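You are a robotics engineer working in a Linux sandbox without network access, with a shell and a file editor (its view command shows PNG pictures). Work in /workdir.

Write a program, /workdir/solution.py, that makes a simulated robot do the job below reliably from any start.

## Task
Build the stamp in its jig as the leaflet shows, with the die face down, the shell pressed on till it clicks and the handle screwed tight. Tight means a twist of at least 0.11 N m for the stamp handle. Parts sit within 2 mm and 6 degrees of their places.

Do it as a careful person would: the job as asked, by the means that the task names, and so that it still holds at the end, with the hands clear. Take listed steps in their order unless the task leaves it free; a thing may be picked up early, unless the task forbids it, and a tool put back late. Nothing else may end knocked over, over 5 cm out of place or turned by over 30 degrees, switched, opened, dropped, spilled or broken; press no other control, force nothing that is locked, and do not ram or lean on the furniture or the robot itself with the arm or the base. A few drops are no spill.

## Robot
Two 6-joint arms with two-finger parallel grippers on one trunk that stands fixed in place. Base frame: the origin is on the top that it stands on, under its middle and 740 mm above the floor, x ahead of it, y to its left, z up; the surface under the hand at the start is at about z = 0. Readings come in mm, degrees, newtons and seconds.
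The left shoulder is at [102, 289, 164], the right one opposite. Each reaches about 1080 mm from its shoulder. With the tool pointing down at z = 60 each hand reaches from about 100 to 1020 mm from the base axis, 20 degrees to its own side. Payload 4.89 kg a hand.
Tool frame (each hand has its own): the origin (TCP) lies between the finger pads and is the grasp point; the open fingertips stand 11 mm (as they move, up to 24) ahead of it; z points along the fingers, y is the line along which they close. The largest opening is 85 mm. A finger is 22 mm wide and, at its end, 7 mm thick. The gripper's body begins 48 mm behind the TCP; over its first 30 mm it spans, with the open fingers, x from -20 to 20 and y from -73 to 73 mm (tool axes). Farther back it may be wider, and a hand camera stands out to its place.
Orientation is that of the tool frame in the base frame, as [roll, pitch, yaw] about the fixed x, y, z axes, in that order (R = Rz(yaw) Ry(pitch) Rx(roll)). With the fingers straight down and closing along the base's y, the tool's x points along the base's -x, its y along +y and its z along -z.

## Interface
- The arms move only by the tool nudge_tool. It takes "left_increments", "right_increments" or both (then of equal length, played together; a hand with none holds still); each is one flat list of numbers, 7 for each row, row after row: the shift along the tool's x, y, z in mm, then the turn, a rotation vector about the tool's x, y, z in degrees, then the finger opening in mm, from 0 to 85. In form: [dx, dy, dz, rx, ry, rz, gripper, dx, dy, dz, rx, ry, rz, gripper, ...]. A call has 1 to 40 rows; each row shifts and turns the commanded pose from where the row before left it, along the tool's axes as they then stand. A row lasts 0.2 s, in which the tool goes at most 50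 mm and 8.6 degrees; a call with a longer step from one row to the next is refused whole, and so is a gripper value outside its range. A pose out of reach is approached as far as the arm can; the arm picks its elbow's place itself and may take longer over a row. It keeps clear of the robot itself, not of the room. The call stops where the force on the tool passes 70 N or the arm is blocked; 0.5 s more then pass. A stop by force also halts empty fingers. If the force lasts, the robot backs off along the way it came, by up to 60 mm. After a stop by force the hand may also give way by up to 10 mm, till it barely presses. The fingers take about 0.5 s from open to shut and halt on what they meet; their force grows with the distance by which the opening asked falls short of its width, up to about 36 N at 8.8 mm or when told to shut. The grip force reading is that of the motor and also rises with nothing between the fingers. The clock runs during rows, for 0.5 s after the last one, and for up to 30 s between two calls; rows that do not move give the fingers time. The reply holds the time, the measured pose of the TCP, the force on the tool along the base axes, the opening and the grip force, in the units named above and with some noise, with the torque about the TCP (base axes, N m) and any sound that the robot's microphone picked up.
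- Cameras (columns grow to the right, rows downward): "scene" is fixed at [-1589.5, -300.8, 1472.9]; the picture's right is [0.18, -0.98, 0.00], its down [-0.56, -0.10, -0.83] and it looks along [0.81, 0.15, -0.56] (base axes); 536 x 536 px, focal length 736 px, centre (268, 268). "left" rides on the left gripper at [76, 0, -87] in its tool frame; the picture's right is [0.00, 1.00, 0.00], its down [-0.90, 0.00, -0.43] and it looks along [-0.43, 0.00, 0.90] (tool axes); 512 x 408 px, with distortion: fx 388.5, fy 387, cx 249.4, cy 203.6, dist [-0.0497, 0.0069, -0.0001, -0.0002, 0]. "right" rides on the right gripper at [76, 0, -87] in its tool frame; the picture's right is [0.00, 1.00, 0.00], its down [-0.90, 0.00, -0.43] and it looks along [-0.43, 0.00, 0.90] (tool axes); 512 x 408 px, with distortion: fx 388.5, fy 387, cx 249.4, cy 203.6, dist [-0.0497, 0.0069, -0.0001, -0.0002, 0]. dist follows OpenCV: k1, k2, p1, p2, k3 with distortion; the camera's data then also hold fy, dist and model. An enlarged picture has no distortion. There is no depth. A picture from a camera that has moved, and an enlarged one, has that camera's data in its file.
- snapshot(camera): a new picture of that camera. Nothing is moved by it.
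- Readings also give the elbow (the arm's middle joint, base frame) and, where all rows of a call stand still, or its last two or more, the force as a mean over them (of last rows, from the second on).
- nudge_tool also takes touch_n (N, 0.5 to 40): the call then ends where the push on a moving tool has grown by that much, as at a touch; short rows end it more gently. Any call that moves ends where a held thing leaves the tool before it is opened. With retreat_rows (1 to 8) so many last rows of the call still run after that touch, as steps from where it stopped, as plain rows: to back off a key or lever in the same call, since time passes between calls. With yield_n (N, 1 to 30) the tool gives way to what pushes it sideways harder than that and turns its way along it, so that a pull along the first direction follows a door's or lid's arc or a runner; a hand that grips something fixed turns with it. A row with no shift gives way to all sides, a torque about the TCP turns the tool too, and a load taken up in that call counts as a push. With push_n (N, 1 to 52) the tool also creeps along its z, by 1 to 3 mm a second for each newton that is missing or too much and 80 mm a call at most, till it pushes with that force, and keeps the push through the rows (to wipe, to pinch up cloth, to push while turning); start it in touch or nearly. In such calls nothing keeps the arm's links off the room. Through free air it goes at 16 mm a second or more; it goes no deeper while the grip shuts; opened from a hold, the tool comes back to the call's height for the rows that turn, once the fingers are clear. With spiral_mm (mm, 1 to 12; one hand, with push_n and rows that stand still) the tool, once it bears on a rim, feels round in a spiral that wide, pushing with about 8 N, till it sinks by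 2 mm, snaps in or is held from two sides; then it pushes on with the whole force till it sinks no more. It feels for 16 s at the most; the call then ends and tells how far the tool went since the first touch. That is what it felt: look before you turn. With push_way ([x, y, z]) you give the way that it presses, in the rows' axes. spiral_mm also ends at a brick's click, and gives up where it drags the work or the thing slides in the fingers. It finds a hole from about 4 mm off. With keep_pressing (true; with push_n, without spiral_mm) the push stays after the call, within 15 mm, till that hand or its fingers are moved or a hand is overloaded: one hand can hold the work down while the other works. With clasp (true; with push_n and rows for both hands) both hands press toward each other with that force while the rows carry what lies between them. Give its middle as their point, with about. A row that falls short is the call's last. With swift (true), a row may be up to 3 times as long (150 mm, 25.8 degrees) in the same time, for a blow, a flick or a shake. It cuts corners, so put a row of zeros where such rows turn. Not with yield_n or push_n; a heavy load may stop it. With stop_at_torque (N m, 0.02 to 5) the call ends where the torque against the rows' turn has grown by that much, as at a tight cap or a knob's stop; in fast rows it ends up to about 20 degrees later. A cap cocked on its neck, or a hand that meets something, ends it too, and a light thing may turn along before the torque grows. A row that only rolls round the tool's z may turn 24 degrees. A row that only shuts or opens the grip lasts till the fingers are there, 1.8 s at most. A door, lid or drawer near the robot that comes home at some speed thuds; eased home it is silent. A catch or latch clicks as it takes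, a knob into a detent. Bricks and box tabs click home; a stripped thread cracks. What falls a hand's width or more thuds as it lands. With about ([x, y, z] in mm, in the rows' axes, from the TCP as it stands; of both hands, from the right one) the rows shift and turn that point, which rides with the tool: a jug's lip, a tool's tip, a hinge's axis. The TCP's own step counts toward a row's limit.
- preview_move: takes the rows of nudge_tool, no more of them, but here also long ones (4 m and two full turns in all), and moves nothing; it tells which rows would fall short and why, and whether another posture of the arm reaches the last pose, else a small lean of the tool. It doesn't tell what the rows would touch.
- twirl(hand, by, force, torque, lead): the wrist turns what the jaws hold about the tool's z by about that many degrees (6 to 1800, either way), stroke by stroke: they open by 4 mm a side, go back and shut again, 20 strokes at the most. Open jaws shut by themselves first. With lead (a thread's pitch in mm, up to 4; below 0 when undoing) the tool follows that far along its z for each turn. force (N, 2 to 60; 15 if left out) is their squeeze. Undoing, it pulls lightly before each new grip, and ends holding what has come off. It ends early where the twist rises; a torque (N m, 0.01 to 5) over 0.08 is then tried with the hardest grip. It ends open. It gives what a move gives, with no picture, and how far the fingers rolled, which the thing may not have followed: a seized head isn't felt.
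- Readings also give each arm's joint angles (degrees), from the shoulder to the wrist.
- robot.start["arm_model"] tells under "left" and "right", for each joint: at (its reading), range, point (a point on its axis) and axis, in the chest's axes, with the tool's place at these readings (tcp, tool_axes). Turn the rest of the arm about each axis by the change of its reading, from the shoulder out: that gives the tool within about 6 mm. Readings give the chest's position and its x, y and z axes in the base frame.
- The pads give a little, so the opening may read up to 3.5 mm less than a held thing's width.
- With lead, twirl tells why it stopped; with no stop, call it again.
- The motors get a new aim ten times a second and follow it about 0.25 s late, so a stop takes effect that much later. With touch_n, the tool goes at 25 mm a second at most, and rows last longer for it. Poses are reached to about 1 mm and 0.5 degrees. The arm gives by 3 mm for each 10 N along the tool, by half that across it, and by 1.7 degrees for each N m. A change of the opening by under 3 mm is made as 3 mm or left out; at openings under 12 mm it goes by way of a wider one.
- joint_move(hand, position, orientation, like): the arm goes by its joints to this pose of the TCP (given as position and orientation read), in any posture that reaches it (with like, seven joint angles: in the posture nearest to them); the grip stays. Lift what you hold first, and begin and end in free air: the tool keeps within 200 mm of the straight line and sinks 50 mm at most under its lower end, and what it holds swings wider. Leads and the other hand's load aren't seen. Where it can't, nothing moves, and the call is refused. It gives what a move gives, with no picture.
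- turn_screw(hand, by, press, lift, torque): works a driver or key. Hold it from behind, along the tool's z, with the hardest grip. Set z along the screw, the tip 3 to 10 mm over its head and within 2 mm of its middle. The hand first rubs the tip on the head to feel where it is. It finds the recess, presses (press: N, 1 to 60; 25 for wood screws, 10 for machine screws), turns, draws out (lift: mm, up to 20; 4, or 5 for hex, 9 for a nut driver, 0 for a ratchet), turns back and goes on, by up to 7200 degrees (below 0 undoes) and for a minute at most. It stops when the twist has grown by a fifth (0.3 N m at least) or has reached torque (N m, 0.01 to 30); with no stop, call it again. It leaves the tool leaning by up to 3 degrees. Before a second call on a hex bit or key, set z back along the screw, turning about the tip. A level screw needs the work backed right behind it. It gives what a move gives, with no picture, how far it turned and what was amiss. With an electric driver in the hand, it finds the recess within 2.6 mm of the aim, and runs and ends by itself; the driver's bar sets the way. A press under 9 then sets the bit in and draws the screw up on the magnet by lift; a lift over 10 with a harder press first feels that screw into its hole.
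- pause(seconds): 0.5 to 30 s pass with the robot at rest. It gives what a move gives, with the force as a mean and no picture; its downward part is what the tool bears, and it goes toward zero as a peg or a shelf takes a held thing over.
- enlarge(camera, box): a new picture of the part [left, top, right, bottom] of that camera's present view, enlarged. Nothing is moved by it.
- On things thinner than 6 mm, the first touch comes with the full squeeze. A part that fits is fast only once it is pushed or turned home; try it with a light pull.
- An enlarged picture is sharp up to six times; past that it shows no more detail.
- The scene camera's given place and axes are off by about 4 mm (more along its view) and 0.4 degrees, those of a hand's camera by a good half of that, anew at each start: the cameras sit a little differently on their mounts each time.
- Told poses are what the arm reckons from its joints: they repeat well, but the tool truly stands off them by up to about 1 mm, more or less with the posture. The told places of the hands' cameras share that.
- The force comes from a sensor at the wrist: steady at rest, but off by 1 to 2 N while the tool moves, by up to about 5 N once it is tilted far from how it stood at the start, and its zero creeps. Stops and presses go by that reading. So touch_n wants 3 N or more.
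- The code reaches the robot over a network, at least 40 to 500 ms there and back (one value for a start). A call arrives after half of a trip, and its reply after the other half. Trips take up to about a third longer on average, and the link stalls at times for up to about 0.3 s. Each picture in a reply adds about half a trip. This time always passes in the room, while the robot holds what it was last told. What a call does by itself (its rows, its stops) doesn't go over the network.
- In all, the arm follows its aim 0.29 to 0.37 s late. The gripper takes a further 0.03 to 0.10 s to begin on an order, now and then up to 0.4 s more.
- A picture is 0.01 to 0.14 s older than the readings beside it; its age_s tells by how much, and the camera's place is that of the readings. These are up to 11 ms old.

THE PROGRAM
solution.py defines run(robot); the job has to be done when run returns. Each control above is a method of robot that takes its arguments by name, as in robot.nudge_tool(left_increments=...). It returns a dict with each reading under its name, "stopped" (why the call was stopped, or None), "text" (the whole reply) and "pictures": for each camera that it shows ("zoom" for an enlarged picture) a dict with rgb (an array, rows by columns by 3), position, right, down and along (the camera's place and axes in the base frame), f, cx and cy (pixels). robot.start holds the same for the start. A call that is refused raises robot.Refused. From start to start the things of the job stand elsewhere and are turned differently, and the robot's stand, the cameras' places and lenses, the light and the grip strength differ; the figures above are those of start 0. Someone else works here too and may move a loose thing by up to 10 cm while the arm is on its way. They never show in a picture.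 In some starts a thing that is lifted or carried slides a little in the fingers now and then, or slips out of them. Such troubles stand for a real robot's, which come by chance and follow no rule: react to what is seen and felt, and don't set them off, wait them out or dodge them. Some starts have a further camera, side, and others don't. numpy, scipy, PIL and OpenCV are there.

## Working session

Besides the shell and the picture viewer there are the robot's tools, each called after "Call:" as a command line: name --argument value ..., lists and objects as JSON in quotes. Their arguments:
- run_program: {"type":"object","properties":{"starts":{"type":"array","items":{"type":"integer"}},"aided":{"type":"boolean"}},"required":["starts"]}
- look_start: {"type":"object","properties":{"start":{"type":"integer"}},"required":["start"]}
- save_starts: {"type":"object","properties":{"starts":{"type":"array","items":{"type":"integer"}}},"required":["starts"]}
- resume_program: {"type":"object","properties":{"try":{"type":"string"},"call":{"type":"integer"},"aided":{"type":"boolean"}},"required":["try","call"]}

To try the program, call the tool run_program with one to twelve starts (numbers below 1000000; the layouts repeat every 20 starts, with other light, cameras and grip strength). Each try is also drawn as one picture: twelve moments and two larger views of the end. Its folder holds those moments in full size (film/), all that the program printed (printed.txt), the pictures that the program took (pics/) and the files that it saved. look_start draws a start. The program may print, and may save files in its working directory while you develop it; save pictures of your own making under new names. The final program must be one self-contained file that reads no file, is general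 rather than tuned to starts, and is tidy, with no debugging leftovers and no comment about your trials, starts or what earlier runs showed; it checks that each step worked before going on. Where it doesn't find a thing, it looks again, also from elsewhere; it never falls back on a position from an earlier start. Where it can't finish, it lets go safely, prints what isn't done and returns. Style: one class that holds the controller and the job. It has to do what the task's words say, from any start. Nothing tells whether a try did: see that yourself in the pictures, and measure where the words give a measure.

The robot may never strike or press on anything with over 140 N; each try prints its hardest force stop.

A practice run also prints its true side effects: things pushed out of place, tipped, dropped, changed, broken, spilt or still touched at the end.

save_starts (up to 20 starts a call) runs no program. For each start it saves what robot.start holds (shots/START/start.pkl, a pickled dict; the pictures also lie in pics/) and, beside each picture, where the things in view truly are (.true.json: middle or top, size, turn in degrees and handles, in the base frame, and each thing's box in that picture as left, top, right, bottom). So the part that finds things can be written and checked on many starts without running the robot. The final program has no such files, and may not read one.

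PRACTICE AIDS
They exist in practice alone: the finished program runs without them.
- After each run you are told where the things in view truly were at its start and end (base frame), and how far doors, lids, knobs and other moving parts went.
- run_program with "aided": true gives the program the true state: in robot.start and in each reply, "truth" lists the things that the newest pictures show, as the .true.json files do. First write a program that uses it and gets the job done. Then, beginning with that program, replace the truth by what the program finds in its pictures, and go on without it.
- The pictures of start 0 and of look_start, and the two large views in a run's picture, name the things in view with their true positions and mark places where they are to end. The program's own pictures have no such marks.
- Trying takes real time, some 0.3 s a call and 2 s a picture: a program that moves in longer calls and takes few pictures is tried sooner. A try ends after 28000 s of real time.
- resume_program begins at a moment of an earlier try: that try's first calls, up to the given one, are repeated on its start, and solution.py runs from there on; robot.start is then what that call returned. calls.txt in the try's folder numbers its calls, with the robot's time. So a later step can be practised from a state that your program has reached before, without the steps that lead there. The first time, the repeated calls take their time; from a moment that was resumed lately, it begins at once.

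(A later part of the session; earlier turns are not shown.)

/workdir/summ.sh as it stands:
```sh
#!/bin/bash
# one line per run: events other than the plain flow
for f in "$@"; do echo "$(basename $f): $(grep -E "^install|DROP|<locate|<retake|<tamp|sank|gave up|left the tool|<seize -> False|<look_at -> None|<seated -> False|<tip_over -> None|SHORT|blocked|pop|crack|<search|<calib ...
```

View /workdir/s41.png

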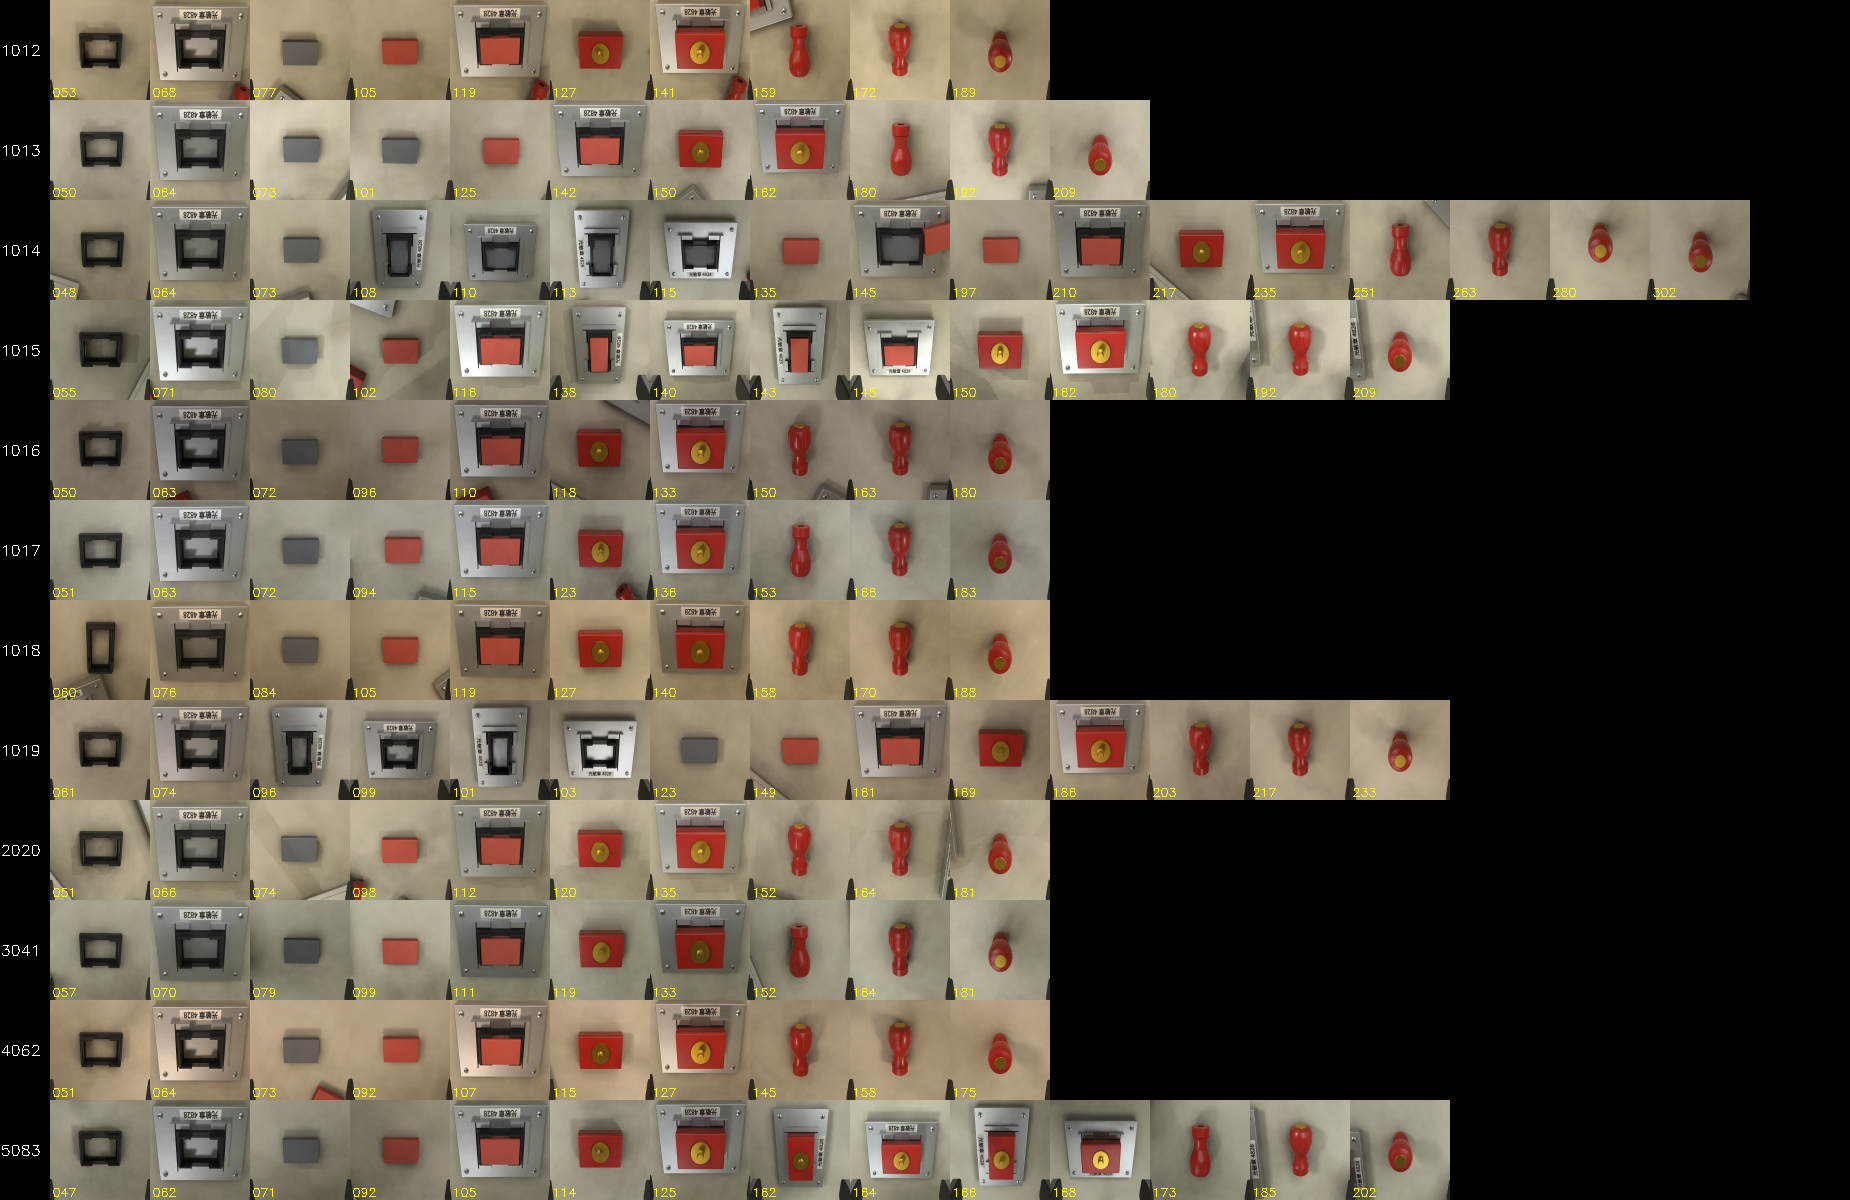

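```bash
cd /workdir && cp core.py final_041.py && cat core.py dev.py > solution.py
```

```text
(no output)
```

Call:
run_program --starts '[1000,1003,1007,1009,1010,1011,1013,1014,6104,7125,8146,9167]' --aided true

```text
start 1000: the program ran to its end; ended at 565 s after 253 calls; force stops 0; side effects: none; picture: runs/042_start1000/film.png
truly, at the start (base frame, mm): stamp frame middle [397.0, 38.0, 8.0], turned -32.0 degrees; stamp die middle [400.0, 161.0, 5.0], turned -108.0 degrees; ink felt middle [212.0, 164.0, 5.0], turned -149.0 degrees; stamp shell middle [213.0, -141.0, 14.0], turned -159.0 degrees; stamp handle middle [164.0, 83.0, 14.0], turned 84.0 degrees; leaflet middle [571.0, 76.0, 133.0], turned -87.0 degrees; pack of photo paper middle [612.0, 607.0, 39.0], turned -93.0 degrees; pack of photo paper middle [610.0, 610.0, 13.0], turned -86.0 degrees
truly, at the end (base frame, mm): stamp frame middle [290.0, 50.0, 20.0], turned -91.0 degrees; stamp die middle [290.0, 50.0, 17.0], turned -91.0 degrees; ink felt middle [290.0, 50.0, 27.0], turned -91.0 degrees; stamp shell middle [290.0, 50.0, 33.0], turned -91.0 degrees; stamp handle middle [290.0, 50.0, 66.0], turned -67.0 degrees; leaflet middle [571.0, 76.0, 133.0], turned -87.0 degrees
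The stamp is built.

start 1003: the program ran to its end; ended at 729 s after 361 calls; force stops 0; side effects: none; picture: runs/042_start1003/film.png
truly, at the start (base frame, mm): ink felt middle [354.0, -150.0, 5.0], turned -32.0 degrees; leaflet middle [544.0, -32.0, 133.0], turned -88.0 degrees; box of label rolls middle [600.0, -600.0, 31.0], turned -97.0 degrees
truly, at the end (base frame, mm): stamp frame middle [240.0, -50.0, 20.0], turned 89.0 degrees; stamp shell middle [240.0, -50.0, 33.0], turned 89.0 degrees; stamp handle middle [240.0, -50.0, 66.0], turned -72.0 degrees; leaflet middle [544.0, -32.0, 133.0], turned -88.0 degrees
The stamp is built.

start 1007: the program ran to its end; ended at 593 s after 306 calls; force stops 0; side effects: none; picture: runs/042_start1007/film.png
truly, at the start (base frame, mm): stamp frame middle [293.0, -92.0, 8.0], turned -22.0 degrees; stamp die middle [313.0, 197.0, 5.0], turned -15.0 degrees; ink felt middle [437.0, 344.0, 5.0], turned 114.0 degrees; stamp shell middle [404.0, 208.0, 14.0], turned -130.0 degrees; stamp handle middle [362.0, -110.0, 14.0], turned 170.0 degrees; pack of photo paper middle [662.0, 657.0, 39.0], turned -93.0 degrees; pack of photo paper middle [660.0, 660.0, 13.0], turned -86.0 degrees; leaflet middle [633.0, 218.0, 133.0], turned -80.0 degrees
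truly, at the end (base frame, mm): stamp frame middle [341.0, 101.0, 20.0], turned -90.0 degrees; stamp die middle [341.0, 101.0, 17.0], turned -90.0 degrees; ink felt middle [341.0, 100.0, 27.0], turned 90.0 degrees; stamp shell middle [341.0, 101.0, 33.0], turned -90.0 degrees; stamp handle middle [341.0, 101.0, 66.0], turned -66.0 degrees; leaflet middle [633.0, 218.0, 133.0], turned -80.0 degrees
The stamp is built.

start 1009: the program ran to its end; ended at 570 s after 291 calls; force stops 0; side effects: none; picture: runs/042_start1009/film.png
truly, at the start (base frame, mm): ink felt middle [467.0, 110.0, 5.0], turned -78.0 degrees; stamp shell middle [370.0, -154.0, 14.0], turned -42.0 degrees; leaflet middle [648.0, 33.0, 133.0], turned -90.0 degrees; pack of photo paper middle [662.0, 557.0, 39.0], turned -93.0 degrees; pack of photo paper middle [660.0, 560.0, 13.0], turned -86.0 degrees
truly, at the end (base frame, mm): stamp frame middle [340.0, 0.0, 20.0], turned -91.0 degrees; ink felt middle [340.0, 0.0, 27.0], turned -91.0 degrees; stamp shell middle [340.0, 0.0, 33.0], turned -91.0 degrees; stamp handle middle [340.0, 0.0, 66.0], turned 119.0 degrees; leaflet middle [648.0, 33.0, 133.0], turned -90.0 degrees
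The stamp is built.

start 1010: the program ran to its end; ended at 665 s after 288 calls; force stops 0; side effects: none; picture: runs/042_start1010/film.png
truly, at the start (base frame, mm): stamp frame middle [312.0, -225.0, 8.0], turned -56.0 degrees; stamp die middle [472.0, 160.0, 5.0], turned 12.0 degrees; ink felt middle [220.0, 219.0, 5.0], turned 6.0 degrees; stamp shell middle [221.0, -193.0, 14.0], turned 121.0 degrees; stamp handle middle [395.0, -274.0, 14.0], turned -30.0 degrees; leaflet middle [605.0, -134.0, 133.0], turned -85.0 degrees; box of label rolls middle [700.0, -650.0, 31.0], turned -97.0 degrees; pack of photo paper middle [662.0, 457.0, 39.0], turned -93.0 degrees; pack of photo paper middle [660.0, 460.0, 13.0], turned -86.0 degrees
truly, at the end (base frame, mm): stamp frame middle [340.0, -100.0, 20.0], turned -91.0 degrees; stamp die middle [340.0, -100.0, 17.0], turned 88.0 degrees; stamp shell middle [340.0, -100.0, 33.0], turned 89.0 degrees; stamp handle middle [340.0, -100.0, 66.0], turned 161.0 degrees; leaflet middle [605.0, -134.0, 133.0], turned -85.0 degrees
The stamp is built.

start 1011: the program ran to its end; ended at 608 s after 306 calls; force stops 0; side effects: none; picture: runs/042_start1011/film.png
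truly, at the start (base frame, mm): stamp die middle [414.0, 315.0, 5.0], turned -33.0 degrees; stamp shell middle [206.0, -240.0, 14.0], turned -130.0 degrees; leaflet middle [503.0, -134.0, 133.0], turned -91.0 degrees; pack of photo paper middle [562.0, 557.0, 39.0], turned -93.0 degrees; pack of photo paper middle [560.0, 560.0, 13.0], turned -86.0 degrees
truly, at the end (base frame, mm): stamp frame middle [240.0, 0.0, 20.0], turned 89.0 degrees; stamp shell middle [240.0, 0.0, 33.0], turned -91.0 degrees; stamp handle middle [240.0, 0.0, 66.0], turned -78.0 degrees; leaflet middle [503.0, -134.0, 133.0], turned -91.0 degrees
The stamp is built.

start 1013: the program ran to its end; ended at 560 s after 285 calls; force stops 0; side effects: none; picture: runs/042_start1013/film.png
truly, at the start (base frame, mm): stamp frame middle [169.0, 67.0, 8.0], turned 95.0 degrees; stamp die middle [160.0, -40.0, 5.0], turned 32.0 degrees; ink felt middle [344.0, -204.0, 5.0], turned -38.0 degrees; stamp shell middle [207.0, -145.0, 14.0], turned -37.0 degrees; stamp handle middle [436.0, -88.0, 14.0], turned -124.0 degrees; leaflet middle [610.0, -91.0, 133.0], turned -91.0 degrees; box of label rolls middle [650.0, -600.0, 31.0], turned -97.0 degrees
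truly, at the end (base frame, mm): stamp frame middle [290.0, -50.0, 20.0], turned 89.0 degrees; stamp shell middle [290.0, -50.0, 33.0], turned -91.0 degrees; stamp handle middle [290.0, -50.0, 66.0], turned -22.0 degrees; leaflet middle [610.0, -91.0, 133.0], turned -91.0 degrees
The stamp is built.

start 1014: the program ran to its end; ended at 895 s after 406 calls; force stops 0; side effects: none; picture: runs/042_start1014/film.png
truly, at the start (base frame, mm): stamp frame middle [470.0, 98.0, 8.0], turned 113.0 degrees; stamp die middle [238.0, 66.0, 5.0], turned 71.0 degrees; ink felt middle [243.0, 304.0, 5.0], turned -9.0 degrees; stamp shell middle [471.0, -72.0, 14.0], turned -43.0 degrees; stamp handle middle [307.0, -117.0, 14.0], turned -164.0 degrees; leaflet middle [641.0, -117.0, 133.0], turned -85.0 degrees; pack of photo paper middle [662.0, 557.0, 39.0], turned -93.0 degrees; pack of photo paper middle [660.0, 560.0, 13.0], turned -86.0 degrees
truly, at the end (base frame, mm): stamp frame middle [340.0, 0.0, 20.0], turned 89.0 degrees; stamp die middle [340.0, -1.0, 17.0], turned 89.0 degrees; ink felt middle [340.0, 0.0, 27.0], turned -91.0 degrees; stamp shell middle [340.0, 0.0, 33.0], turned -91.0 degrees; stamp handle middle [340.0, 0.0, 66.0], turned -104.0 degrees; leaflet middle [641.0, -117.0, 133.0], turned -85.0 degrees
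The stamp is built.

start 6104: the program ran to its end; ended at 611 s after 293 calls; force stops 0; side effects: none; picture: runs/042_start6104/film.png
truly, at the start (base frame, mm): stamp frame middle [230.0, 94.0, 8.0], turned 131.0 degrees; stamp die middle [418.0, -46.0, 5.0], turned -133.0 degrees; ink felt middle [202.0, 210.0, 5.0], turned -12.0 degrees; stamp shell middle [222.0, -88.0, 14.0], turned -59.0 degrees; stamp handle middle [322.0, -245.0, 14.0], turned 172.0 degrees; leaflet middle [626.0, 32.0, 133.0], turned -86.0 degrees; box of label rolls middle [700.0, -500.0, 31.0], turned -97.0 degrees
truly, at the end (base frame, mm): stamp frame middle [340.0, 50.0, 20.0], turned 89.0 degrees; stamp shell middle [340.0, 50.0, 33.0], turned -91.0 degrees; stamp handle middle [340.0, 50.0, 66.0], turned 110.0 degrees; leaflet middle [626.0, 32.0, 133.0], turned -86.0 degrees
The stamp is built.

start 7125: the program ran to its end; ended at 547 s after 245 calls; force stops 0; side effects: none; picture: runs/042_start7125/film.png
truly, at the start (base frame, mm): stamp frame middle [128.0, 130.0, 8.0], turned -45.0 degrees; stamp die middle [174.0, 46.0, 5.0], turned -138.0 degrees; ink felt middle [336.0, 142.0, 5.0], turned 155.0 degrees; stamp shell middle [146.0, -47.0, 14.0], turned 97.0 degrees; stamp handle middle [325.0, -167.0, 14.0], turned 134.0 degrees; leaflet middle [607.0, -75.0, 133.0], turned -95.0 degrees; pack of photo paper middle [612.0, 557.0, 39.0], turned -93.0 degrees; pack of photo paper middle [610.0, 560.0, 13.0], turned -86.0 degrees
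truly, at the end (base frame, mm): stamp frame middle [290.0, 0.0, 20.0], turned -90.0 degrees; stamp shell middle [290.0, 0.0, 33.0], turned 90.0 degrees; stamp handle middle [290.0, 0.0, 66.0], turned -60.0 degrees; leaflet middle [607.0, -75.0, 133.0], turned -95.0 degrees
The stamp is built.

start 8146: the program ran to its end; ended at 551 s after 272 calls; force stops 0; side effects: none; picture: runs/042_start8146/film.png
truly, at the start (base frame, mm): stamp shell middle [392.0, -59.0, 14.0], turned -168.0 degrees; stamp handle middle [381.0, -222.0, 14.0], turned 33.0 degrees; leaflet middle [592.0, -63.0, 133.0], turned -99.0 degrees; box of label rolls middle [650.0, -550.0, 31.0], turned -97.0 degrees
truly, at the end (base frame, mm): stamp frame middle [290.0, 0.0, 20.0], turned 89.0 degrees; stamp shell middle [290.0, 0.0, 33.0], turned -91.0 degrees; stamp handle middle [290.0, 0.0, 66.0], turned -73.0 degrees; leaflet middle [592.0, -63.0, 133.0], turned -99.0 degrees
The stamp is built.

start 9167: the program ran to its end; ended at 600 s after 267 calls; force stops 0; side effects: none; picture: runs/042_start9167/film.png
truly, at the start (base frame, mm): stamp frame middle [293.0, -92.0, 8.0], turned -22.0 degrees; stamp die middle [313.0, 197.0, 5.0], turned -15.0 degrees; ink felt middle [437.0, 344.0, 5.0], turned 114.0 degrees; stamp shell middle [404.0, 208.0, 14.0], turned -130.0 degrees; stamp handle middle [362.0, -110.0, 14.0], turned 170.0 degrees; leaflet middle [633.0, 218.0, 133.0], turned -80.0 degrees; pack of photo paper middle [662.0, 657.0, 39.0], turned -93.0 degrees; pack of photo paper middle [660.0, 660.0, 13.0], turned -86.0 degrees
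truly, at the end (base frame, mm): stamp frame middle [341.0, 100.0, 20.0], turned -90.0 degrees; stamp die middle [341.0, 100.0, 17.0], turned -90.0 degrees; ink felt middle [341.0, 100.0, 27.0], turned 90.0 degrees; stamp shell middle [341.0, 100.0, 33.0], turned -90.0 degrees; stamp handle middle [341.0, 100.0, 66.0], turned 111.0 degrees; leaflet middle [633.0, 218.0, 133.0], turned -80.0 degrees
The stamp is built.
```

```bash
cd /workdir && cp core.py solution.py && ./summ.sh runs/042_*
```

```text
042_start1000: s cal |fr s |di |fe |sh spiral slip |ha 
042_start1003: s cal |fr s spiral |di |fe |sh miss L0 gone s gone Lnone s Lnone |ha cal 
042_start1007: s cal |fr s |di |fe |sh slip cF L0 slip |ha 
042_start1009: s cal |fr s |di slip cF L0 slip cF tamp |fe |sh |ha 
042_start1010: s cal |fr s |di |fe |sh slip |ha slip cF L0 
042_start1011: s cal |fr s miss L0 |di |fe |sh cal |ha 
042_start1013: s cal |fr s |di |fe |sh |ha gone L0 
042_start1014: s cal |fr s |di |fe cal |sh slip |ha slip cF L86 slip cF tipfail L86 
042_start6104: s cal |fr s |di |fe |sh slip cF L0 slip |ha 
042_start7125: s cal |fr s |di |fe |sh |ha 
042_start8146: s cal |fr s |di |fe |sh slip |ha 
042_start9167: s cal |fr s |di |fe |sh |ha 
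```

```bash
cd /workdir && awk '/^install\(shell/{p=1} /^install\(handle/{p=0} p' runs/042_start1003/log.txt | cut -c1-220 | head -120
```

```text
install(shell) t=186.6 #90
  pick(<shape=shell place=[41.6,-110.2,0] score=0.78 yaw=27.9>) t=186.6 #90
    choose_grip(<shape=shell place=[41.6,-110.2,0] score=0.78 yaw=27.9>) t=186.6 #90
      swing_to(left,90) t=188.6 #91
      <swing_to -> None @[240.2,-50.9,109.5,-0.1,0.3] w=23.5  
      swing_to(right,None) t=188.6 #91
      <swing_to -> None @[240.2,-50.9,109.5,-0.1,0.3] w=23.5  
    <choose_grip -> <place=[41.6,-110.2,5] yaw=-62.1 width=60 opening=76 proper=True cost=-18.5> @[240.7,-49.3,110.8,-0.6,-0.1] w=23.5  
    look_at(<shape=shell place=[41.6,-110.2,0] score=0.78 yaw=27.9>,-62.1) t=190.0 #93
      fit <shape=shell place=[44.8,-110.1,0] score=0.9 yaw=28.8> from [41.6,-110.2,0] true [45,-110,14] y-151.0 t0 #95
      BADGE shell 0.98 1 true [45,-110,14] y-151.0 t0
    <look_at -> <shape=shell place=[44.8,-110.1,0] score=0.9 yaw=28.8> @[41,-111.4,92.8,-61.8,-0.1] w=84.8  
    seize(<shape=shell place=[44.8,-110.1,0] score=0.9 yaw=28.8>,<place=[44.8,-110.1,5] yaw=-61.2 width=60 opening=76 proper=True cost=-18.5>,[44.8,-110.1,23.7,-61.2,0]) t=193.6 #95
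      ! nudge_tool #97 stopped in row 10 (right hand): the force on the tool changed by as much as was asked; the commanded pose now   [45.3, -110.0, 31.1] F [-0.9, -0.6, 2.2] w 76.0 
    <seize -> False @[45.3,-110,31.1,-61.3,-0.1] w=76.0  
  <pick -> False @[45.3,-110,31.1,-61.3,-0.1] w=76.0  
  locate(shell,[41.6,-110.2,13.3]) t=198.3 #97
    pose <shape=shell place=[76.2,-64.7,0.56] score=0.64 yaw=32.5 tilt=1>
    pose <shape=shell place=[76.3,-64.4,16.1] score=0.66 yaw=-147.2 tilt=180>
  <locate -> <shape=shell place=[76.1,-64.4,0] yaw=32.5> @[66.9,-164.7,130.6,114.8,-0] w=84.8 true [76,-64,14] y-147.0 t0 
  pick(<shape=shell place=[76.1,-64.4,0] yaw=32.5>) t=211.9 #109
    choose_grip(<shape=shell place=[76.1,-64.4,0] yaw=32.5>) t=211.9 #109
      swing_to(left,90) t=211.9 #109
      <swing_to -> None @[66.9,-164.7,130.6,114.8,-0] w=84.8  
      swing_to(right,None) t=211.9 #109
      <swing_to -> None @[66.9,-164.7,130.6,114.8,-0] w=84.8  
    <choose_grip -> <place=[76.1,-64.4,5] yaw=-57.5 width=60 opening=76 proper=True cost=-18.5> @[240.9,-50.7,109.4,-0.3,-0.2] w=84.8  
    look_at(<shape=shell place=[76.1,-64.4,0] yaw=32.5>,-57.5) t=218.4 #111
      fit <shape=shell place=[75.8,-64.7,0] score=0.52 yaw=32.8> from [76.1,-64.4,0] true [76,-64,14] y-147.0 t0 #113
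      BADGE shell 0.88 1 true [76,-64,14] y-147.0 t0
    <look_at -> None @[75.6,-64,92.8,-57.6,-0.1] w=84.8  
  <pick -> False @[75.6,-64,92.8,-57.6,-0.1] w=84.8  
  swing_to(left,90) t=223.7 #114
  <swing_to -> None @[75.6,-63.8,110.1,-57.6,-0.1] w=84.8  
  swing_to(right,None) t=223.7 #114
  <swing_to -> None @[75.6,-63.8,110.1,-57.6,-0.1] w=84.8  
  search([shell,handle]) t=223.7 #114
    spot <shape=shell place=[73.8,-65.3,0] score=0.74 yaw=32.5> from [75,-63,0] true [76,-64,14] y-147.0 t0 #118
    spot <shape=lying handle place=[83.4,-255.6,0] score=0.9 yaw=28.2> from [84,-255,0] true [72,-261,14] y-84.0 t85 #118
    spot <shape=shell place=[74.2,-67.1,0] score=0.73 yaw=33.5> from [75,-66,0] true [76,-64,14] y-147.0 t0 #121
    spot <shape=lying handle place=[83.8,-254.6,0] score=0.85 yaw=27.2> from [84,-255,0] true [72,-261,14] y-84.0 t85 #124
  <search -> None @[320.4,-0.3,299.6,0,-0] w=84.8  
  pick(<shape=shell place=[74.2,-67.1,0] score=0.73 yaw=33.5>) t=242.4 #125
    choose_grip(<shape=shell place=[74.2,-67.1,0] score=0.73 yaw=33.5>) t=242.4 #125
      swing_to(left,90) t=242.4 #125
      <swing_to -> None @[320.4,-0.3,299.6,0,-0] w=84.8  
      swing_to(right,None) t=242.4 #125
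      <swing_to -> None @[320.4,-0.3,299.6,0,-0] w=84.8  
    <choose_grip -> <place=[74.2,-67.1,5] yaw=-56.5 width=60 opening=76 proper=True cost=-18.5> @[240.6,-51,110.3,-0,0.1] w=84.8  
    look_at(<shape=shell place=[74.2,-67.1,0] score=0.73 yaw=33.5>,-56.5) t=244.7 #127
      fit <shape=shell place=[75.7,-64.5,0] score=0.57 yaw=32.9> from [74.2,-67.1,0] true [76,-64,14] y-147.0 t0 #129
      BADGE shell 0.98 1 true [76,-64,14] y-147.0 t0
    <look_at -> None @[74.2,-65.8,93.5,-56.7,-0] w=84.8  
  <pick -> False @[74.2,-65.8,93.5,-56.7,-0] w=84.8  
  locate(shell,[74.2,-67.1,13.3]) t=248.1 #129
  <locate -> None @[44.1,-14.6,130.1,-60,0] w=84.8 true [76,-64,14] y-147.0 t0 
  swing_to(left,90) t=252.3 #137
  <swing_to -> None @[44.1,-14.6,130.1,-60,0] w=84.8  
  swing_to(right,None) t=252.3 #137
  <swing_to -> None @[44.1,-14.6,130.1,-60,0] w=84.8  
  search([shell,handle]) t=252.3 #137
    spot <shape=shell place=[73.8,-65,0] score=0.73 yaw=32.5> from [75,-63,0] true [76,-64,14] y-147.0 t0 #141
    spot <shape=lying handle place=[83.2,-255.5,0] score=0.91 yaw=28.2> from [84,-255,0] true [72,-261,14] y-84.0 t85 #141
    spot <shape=shell place=[73.6,-67.3,0] score=0.75 yaw=33.7> from [75,-66,0] true [76,-64,14] y-147.0 t0 #144
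    spot <shape=lying handle place=[83.5,-254.9,0] score=0.86 yaw=27.6> from [84,-255,0] true [72,-261,14] y-84.0 t85 #147
  <search -> None @[320.9,-0.1,300.1,0,-0.2] w=84.8  
  locate(shell,[73.6,-67.3,0]) t=272.3 #148
  <locate -> None @[44.3,-14.8,129.4,-60.1,-0.1] w=84.8 true [76,-64,14] y-147.0 t0 
  pick(<shape=shell place=[73.6,-67.3,0] score=0.75 yaw=33.7>) t=275.9 #155
    choose_grip(<shape=shell place=[73.6,-67.3,0] score=0.75 yaw=33.7>) t=275.9 #155
      swing_to(left,90) t=275.9 #155
      <swing_to -> None @[44.3,-14.8,129.4,-60.1,-0.1] w=84.8  
      swing_to(right,None) t=275.9 #155
      <swing_to -> None @[44.3,-14.8,129.4,-60.1,-0.1] w=84.8  
    <choose_grip -> <place=[73.6,-67.3,5] yaw=123.7 width=60 opening=76 proper=True cost=-18> @[240.5,-50.4,110.1,-0.3,-0] w=84.8  
    look_at(<shape=shell place=[73.6,-67.3,0] score=0.75 yaw=33.7>,123.7) t=280.2 #158
      fit <shape=shell place=[75.7,-64.4,0] score=0.94 yaw=32.7> from [73.6,-67.3,0] true [76,-64,14] y-147.0 t0 #160
      BADGE shell 0.97 1 true [76,-64,14] y-147.0 t0
    <look_at -> <shape=shell place=[75.7,-64.4,0] score=0.94 yaw=32.7> @[73.3,-67.3,93.2,123.8,-0.2] w=84.8  
    seize(<shape=shell place=[75.7,-64.4,0] score=0.94 yaw=32.7>,<place=[75.7,-64.4,5] yaw=122.7 width=60 opening=76 proper=True cost=-18>,[75.7,-64.4,23.7,122.7,0]) t=285.6 #160
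    <seize -> True @[75.9,-64.8,24.1,122.3,0.3] w=59.6  
  <pick -> True @[75.9,-64.8,24.1,122.3,0.3] w=59.6  
  insert(shell) t=292.6 #163
    carry([240,-50.4,0,-0.36,0]) t=292.6 #163
    <carry -> True @[240.4,-49.9,63.1,0.2,-0.1] w=59.6  
    settle([240,-50.4,63.1,-0.36,0]) t=299.2 #165
    <settle -> True @[240.2,-50.7,63.4,-0.5,-0] w=59.6  
    ! nudge_tool #170 stopped in row 12 (right hand): the force on the tool changed by as much as was asked; the commanded pose now   [240.5, -50.1, 44.5] F [0.2, -0.8, 1.3] w 59.6 
  <insert -> None @[240.5,-50.1,44.5,-0.5,-0] w=59.6  
  seated(shell) t=311.3 #171
    fit <shape=shell place=[240.7,-50,20.2] score=0.91 yaw=89.8> from [240,-50.2,20.2] true [241,-50,34] y90.0 t0 #174
    BADGE shell 1.0 1 true [241,-50,34] y90.0 t0
    probe(shell) t=314.7 #174
      ! nudge_tool #176 stopped in row 11 (right hand): the force on the tool changed by as much as was asked; the commanded pose now   [241.4, -49.8, 60.5] F [0.5, -0.4, 1.3] w 30.4 
    <probe -> -0.28 @[241.4,-49.8,60.5,-0,-0.1] w=30.4  
    click(shell) t=319.7 #176
      ! nudge_tool #180 None snap [241.3, -49.8, 59.3] F [-3.3, -0.5, 19.6] w 30.9 
      probe(shell) t=330.4 #182
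        ! nudge_tool #184 stopped in row 12 (right hand): the force on the tool changed by as much as was asked; the commanded pose now   [240.8, -50.0, 59.6] F [0.4, -0.4, 1.1] w 30.4 
      <probe -> -1.18 @[240.8,-50,59.6,0,-0.1] w=30.4  
    <click -> True @[240.8,-50,59.6,0,-0.1] w=30.4  
  <seated -> True @[240.8,-50,59.6,0,-0.1] w=30.4 true [241,-50,33] y90.0 t0 
<install -> None @[240.8,-50,59.6,0,-0.1] w=30.4  
```

```bash
cd /workdir && python -c "
import cv2,numpy as np
d='runs/042_start1003/'
ims=[cv2.resize(cv2.imread(d+f),(420,420)) for f in ('fit095.jpg','fit113.jpg','fit129.jpg','fit160.jpg')]
cv2.imwrite('t.png',np.hstack(ims))"
```

```text
(no output)
```

View /workdir/t.png

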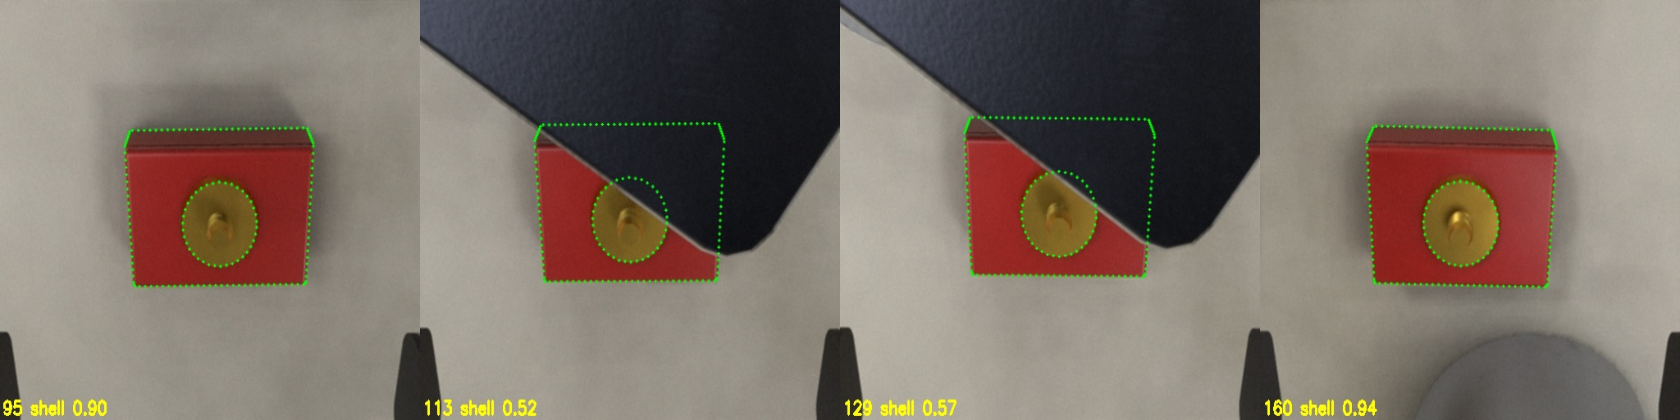

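```bash
cd /workdir && ls runs/042_start1003/pics | grep png | sed -n 1,40p | tr '\n' ' '; python -c "
import cv2,numpy as np,glob
d='runs/042_start1003/'
fs=sorted(glob.glob(d+'pics/1[0-2]*_right.png'))[:8]
print(fs)
ims=[cv2.resize(cv2.imread(f),(448,357)) for f in fs]
cv2.imwrite('t.png',np.vstack([np.hstack(ims[:4]),np.hstack(ims[4:8])]))"
```

```text
000_left.png 000_right.png 000_scene.png 009_right.png 012_right.png 018_zoom.png 020_zoom.png 023_zoom.png 025_zoom.png 032_right.png 036_right.png 040_right.png 044_right.png 050_zoom.png 069_zoom.png 078_zoom.png 099_zoom.png 113_zoom.png 121_zoom.png 130_right.png 133_right.png 136_right.png 141_zoom.png 146_right.png 150_right.png 153_right.png 159_zoom.png 164_right.png 172_right.png 175_right.png 178_right.png 184_right.png 192_zoom.png 208_zoom.png 244_zoom.png 246_zoom.png 248_zoom.png 250_zoom.png 255_zoom.png 262_left.png []Traceback (most recent call last):
  File "<string>", line 7, in <module>
    cv2.imwrite('t.png',np.vstack([np.hstack(ims[:4]),np.hstack(ims[4:8])]))
                                   ~~~~~~~~~^^^^^^^^^
    return _nx.concatenate(arrs, 1, dtype=dtype, casting=casting)
           ~~~~~~~~~~~~~~~^^^^^^^^^^^^^^^^^^^^^^^^^^^^^^^^^^^^^^^
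ValueError: need at least one array to concatenate
```

View /workdir/t.png

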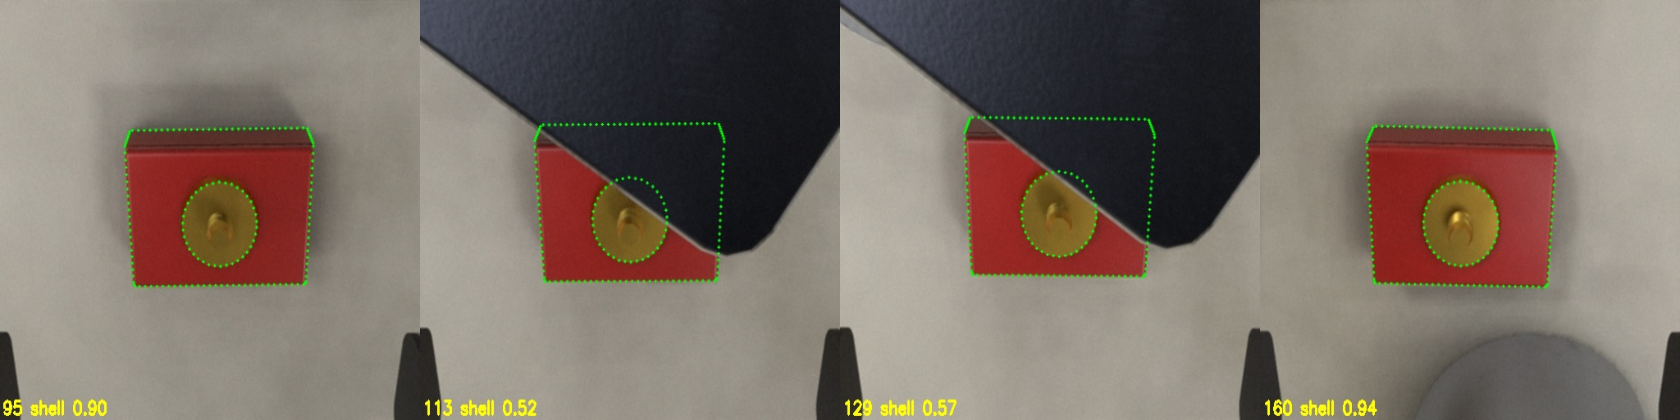

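```bash
cd /workdir && python -c "
import cv2,numpy as np,glob
d='runs/042_start1003/pics/'
fs=['000_scene','130_right','133_right','136_right','146_right','150_right','153_right','164_right']
ims=[cv2.resize(cv2.imread(d+f+'.png'),(448,357)) for f in fs]
cv2.imwrite('t.png',np.vstack([np.hstack(ims[:4]),np.hstack(ims[4:8])]))"
```

```text
(no output)
```

View /workdir/t.png

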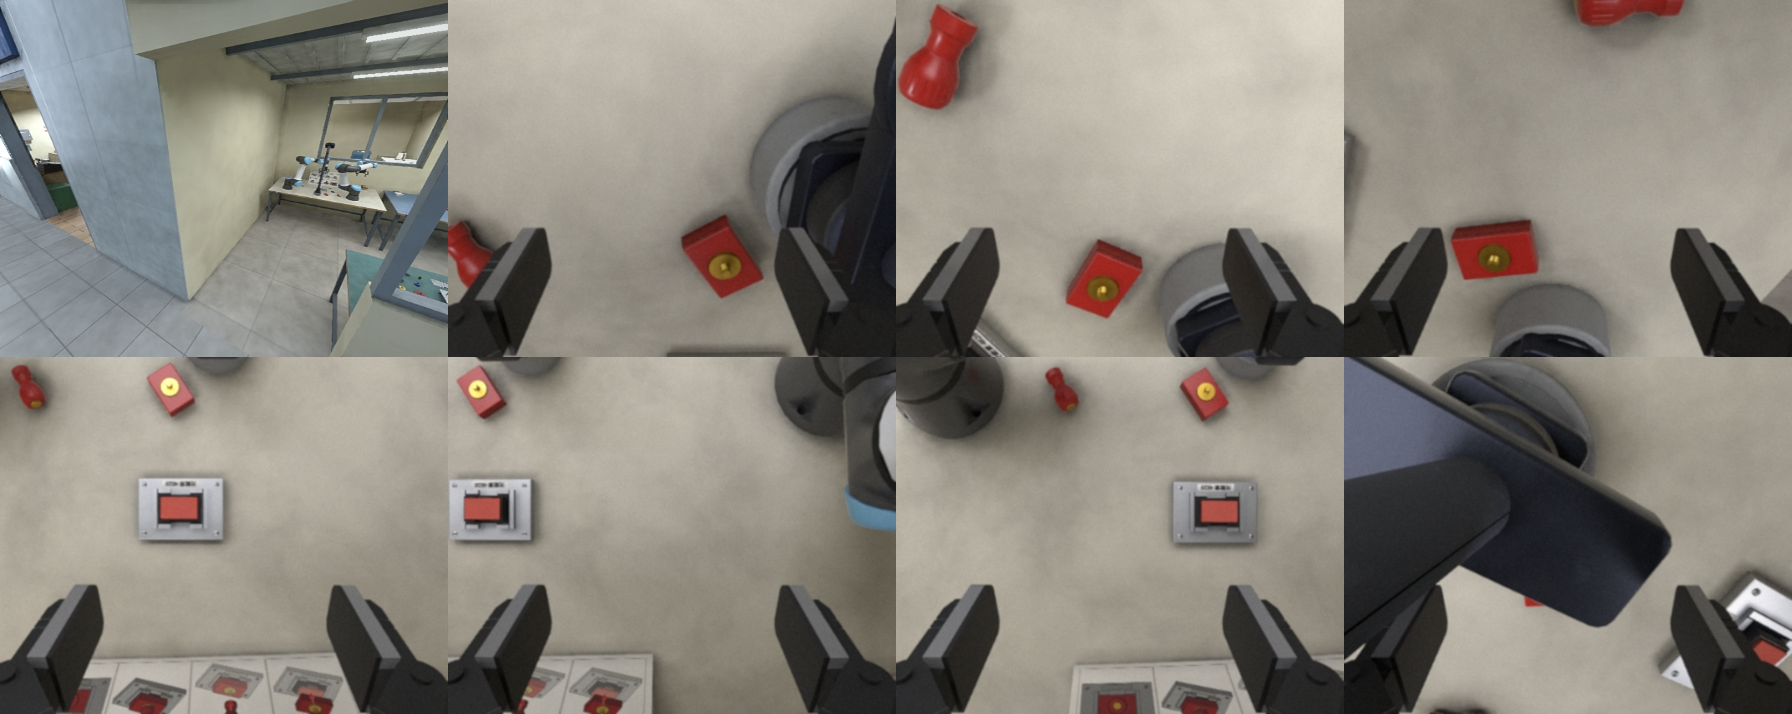

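```bash
cd /workdir && cat edit.py | head -40; sed -n 80,120p dev.py; echo ------; cat drop2.py
```

```text
import re
class Src:
    def __init__(self, path='core.py'): self.path = path; self.s = open(path).read()
    def sub(self, old, new, count=1):
        assert self.s.count(old) >= 1, old
        self.s = self.s.replace(old, new, count)
    def span(self, name):
        m = re.search(r'(    @staticmethod\n)?    def %s\(.*?(?=\n\n    (?:def |@static|# )|\n\n\ndef )' % name, self.s, re.S)
        assert m, name
        return m
    def method(self, name, new):
        m = self.span(name); s = self.s
        self.s = s[:m.start()] + new.strip('\n') + s[m.end():] if new else s[:m.start()] + s[m.end() + 2:]
    def after(self, name, new):
        m = self.span(name); s = self.s
        self.s = s[:m.end()] + '\n\n' + new.strip('\n') + s[m.end():]
    def save(self): open(self.path, 'w').write(self.s)
        if 'experiment' in globals(): experiment(b, truth, say)
        try: b.build()
        finally: say('cpu', time.process_time() - t0, b.jigs)
    return run
run = _dev()
------


# ---------------- development experiment: the fingers are opened on purpose during some carries ----------------
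def experiment(b, truth, say):
    rng = np.random.default_rng(int(b.robot.start['pictures']['left']['rgb'].sum()) % 100003 + SEED)
    left = dict(DROPS); S = StampBuilder
    insert0, play0 = b.insert, b.play
    armed = [None]
    def insert(name):
        if left.get(name, 0) > 0:
            left[name] -= 1; armed[0] = rng.choice([rng.uniform(0, 15), rng.uniform(10, 50), rng.uniform(30, 95)])
        return insert0(name)
    def play(rows, hand=None, **o):
        if armed[0] is None or not b.held or len(rows) < 5 or o or np.abs(np.array(rows)[:, :2]).sum() < 25: return play0(rows, hand, **o)
        togo = np.cumsum(np.linalg.norm(np.array(rows)[::-1, :2], axis=1))[::-1]
        k = int(np.argmax(togo <= armed[0])); k = max(k - 1, 0)
        R = np.array(rows)
        if armed[0] < 15: R[max(k - 1, 0), :2] += rng.normal(0, 2.5, 2); R[max(k - 1, 0), 5] *= 0.5
        say('DROP', b.held.shape, 'at', round(armed[0]), 'row', k, 'of', len(rows)); armed[0] = None
        flat = [float(v) for i, r in enumerate(R[:40]) for v in (*r, b.opening[b.hand] if i < k else b.held.width + 8)]
        b.call('nudge_tool', **{f'{b.hand}_increments': flat})
        return False
    b.insert, b.play = insert, play
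```

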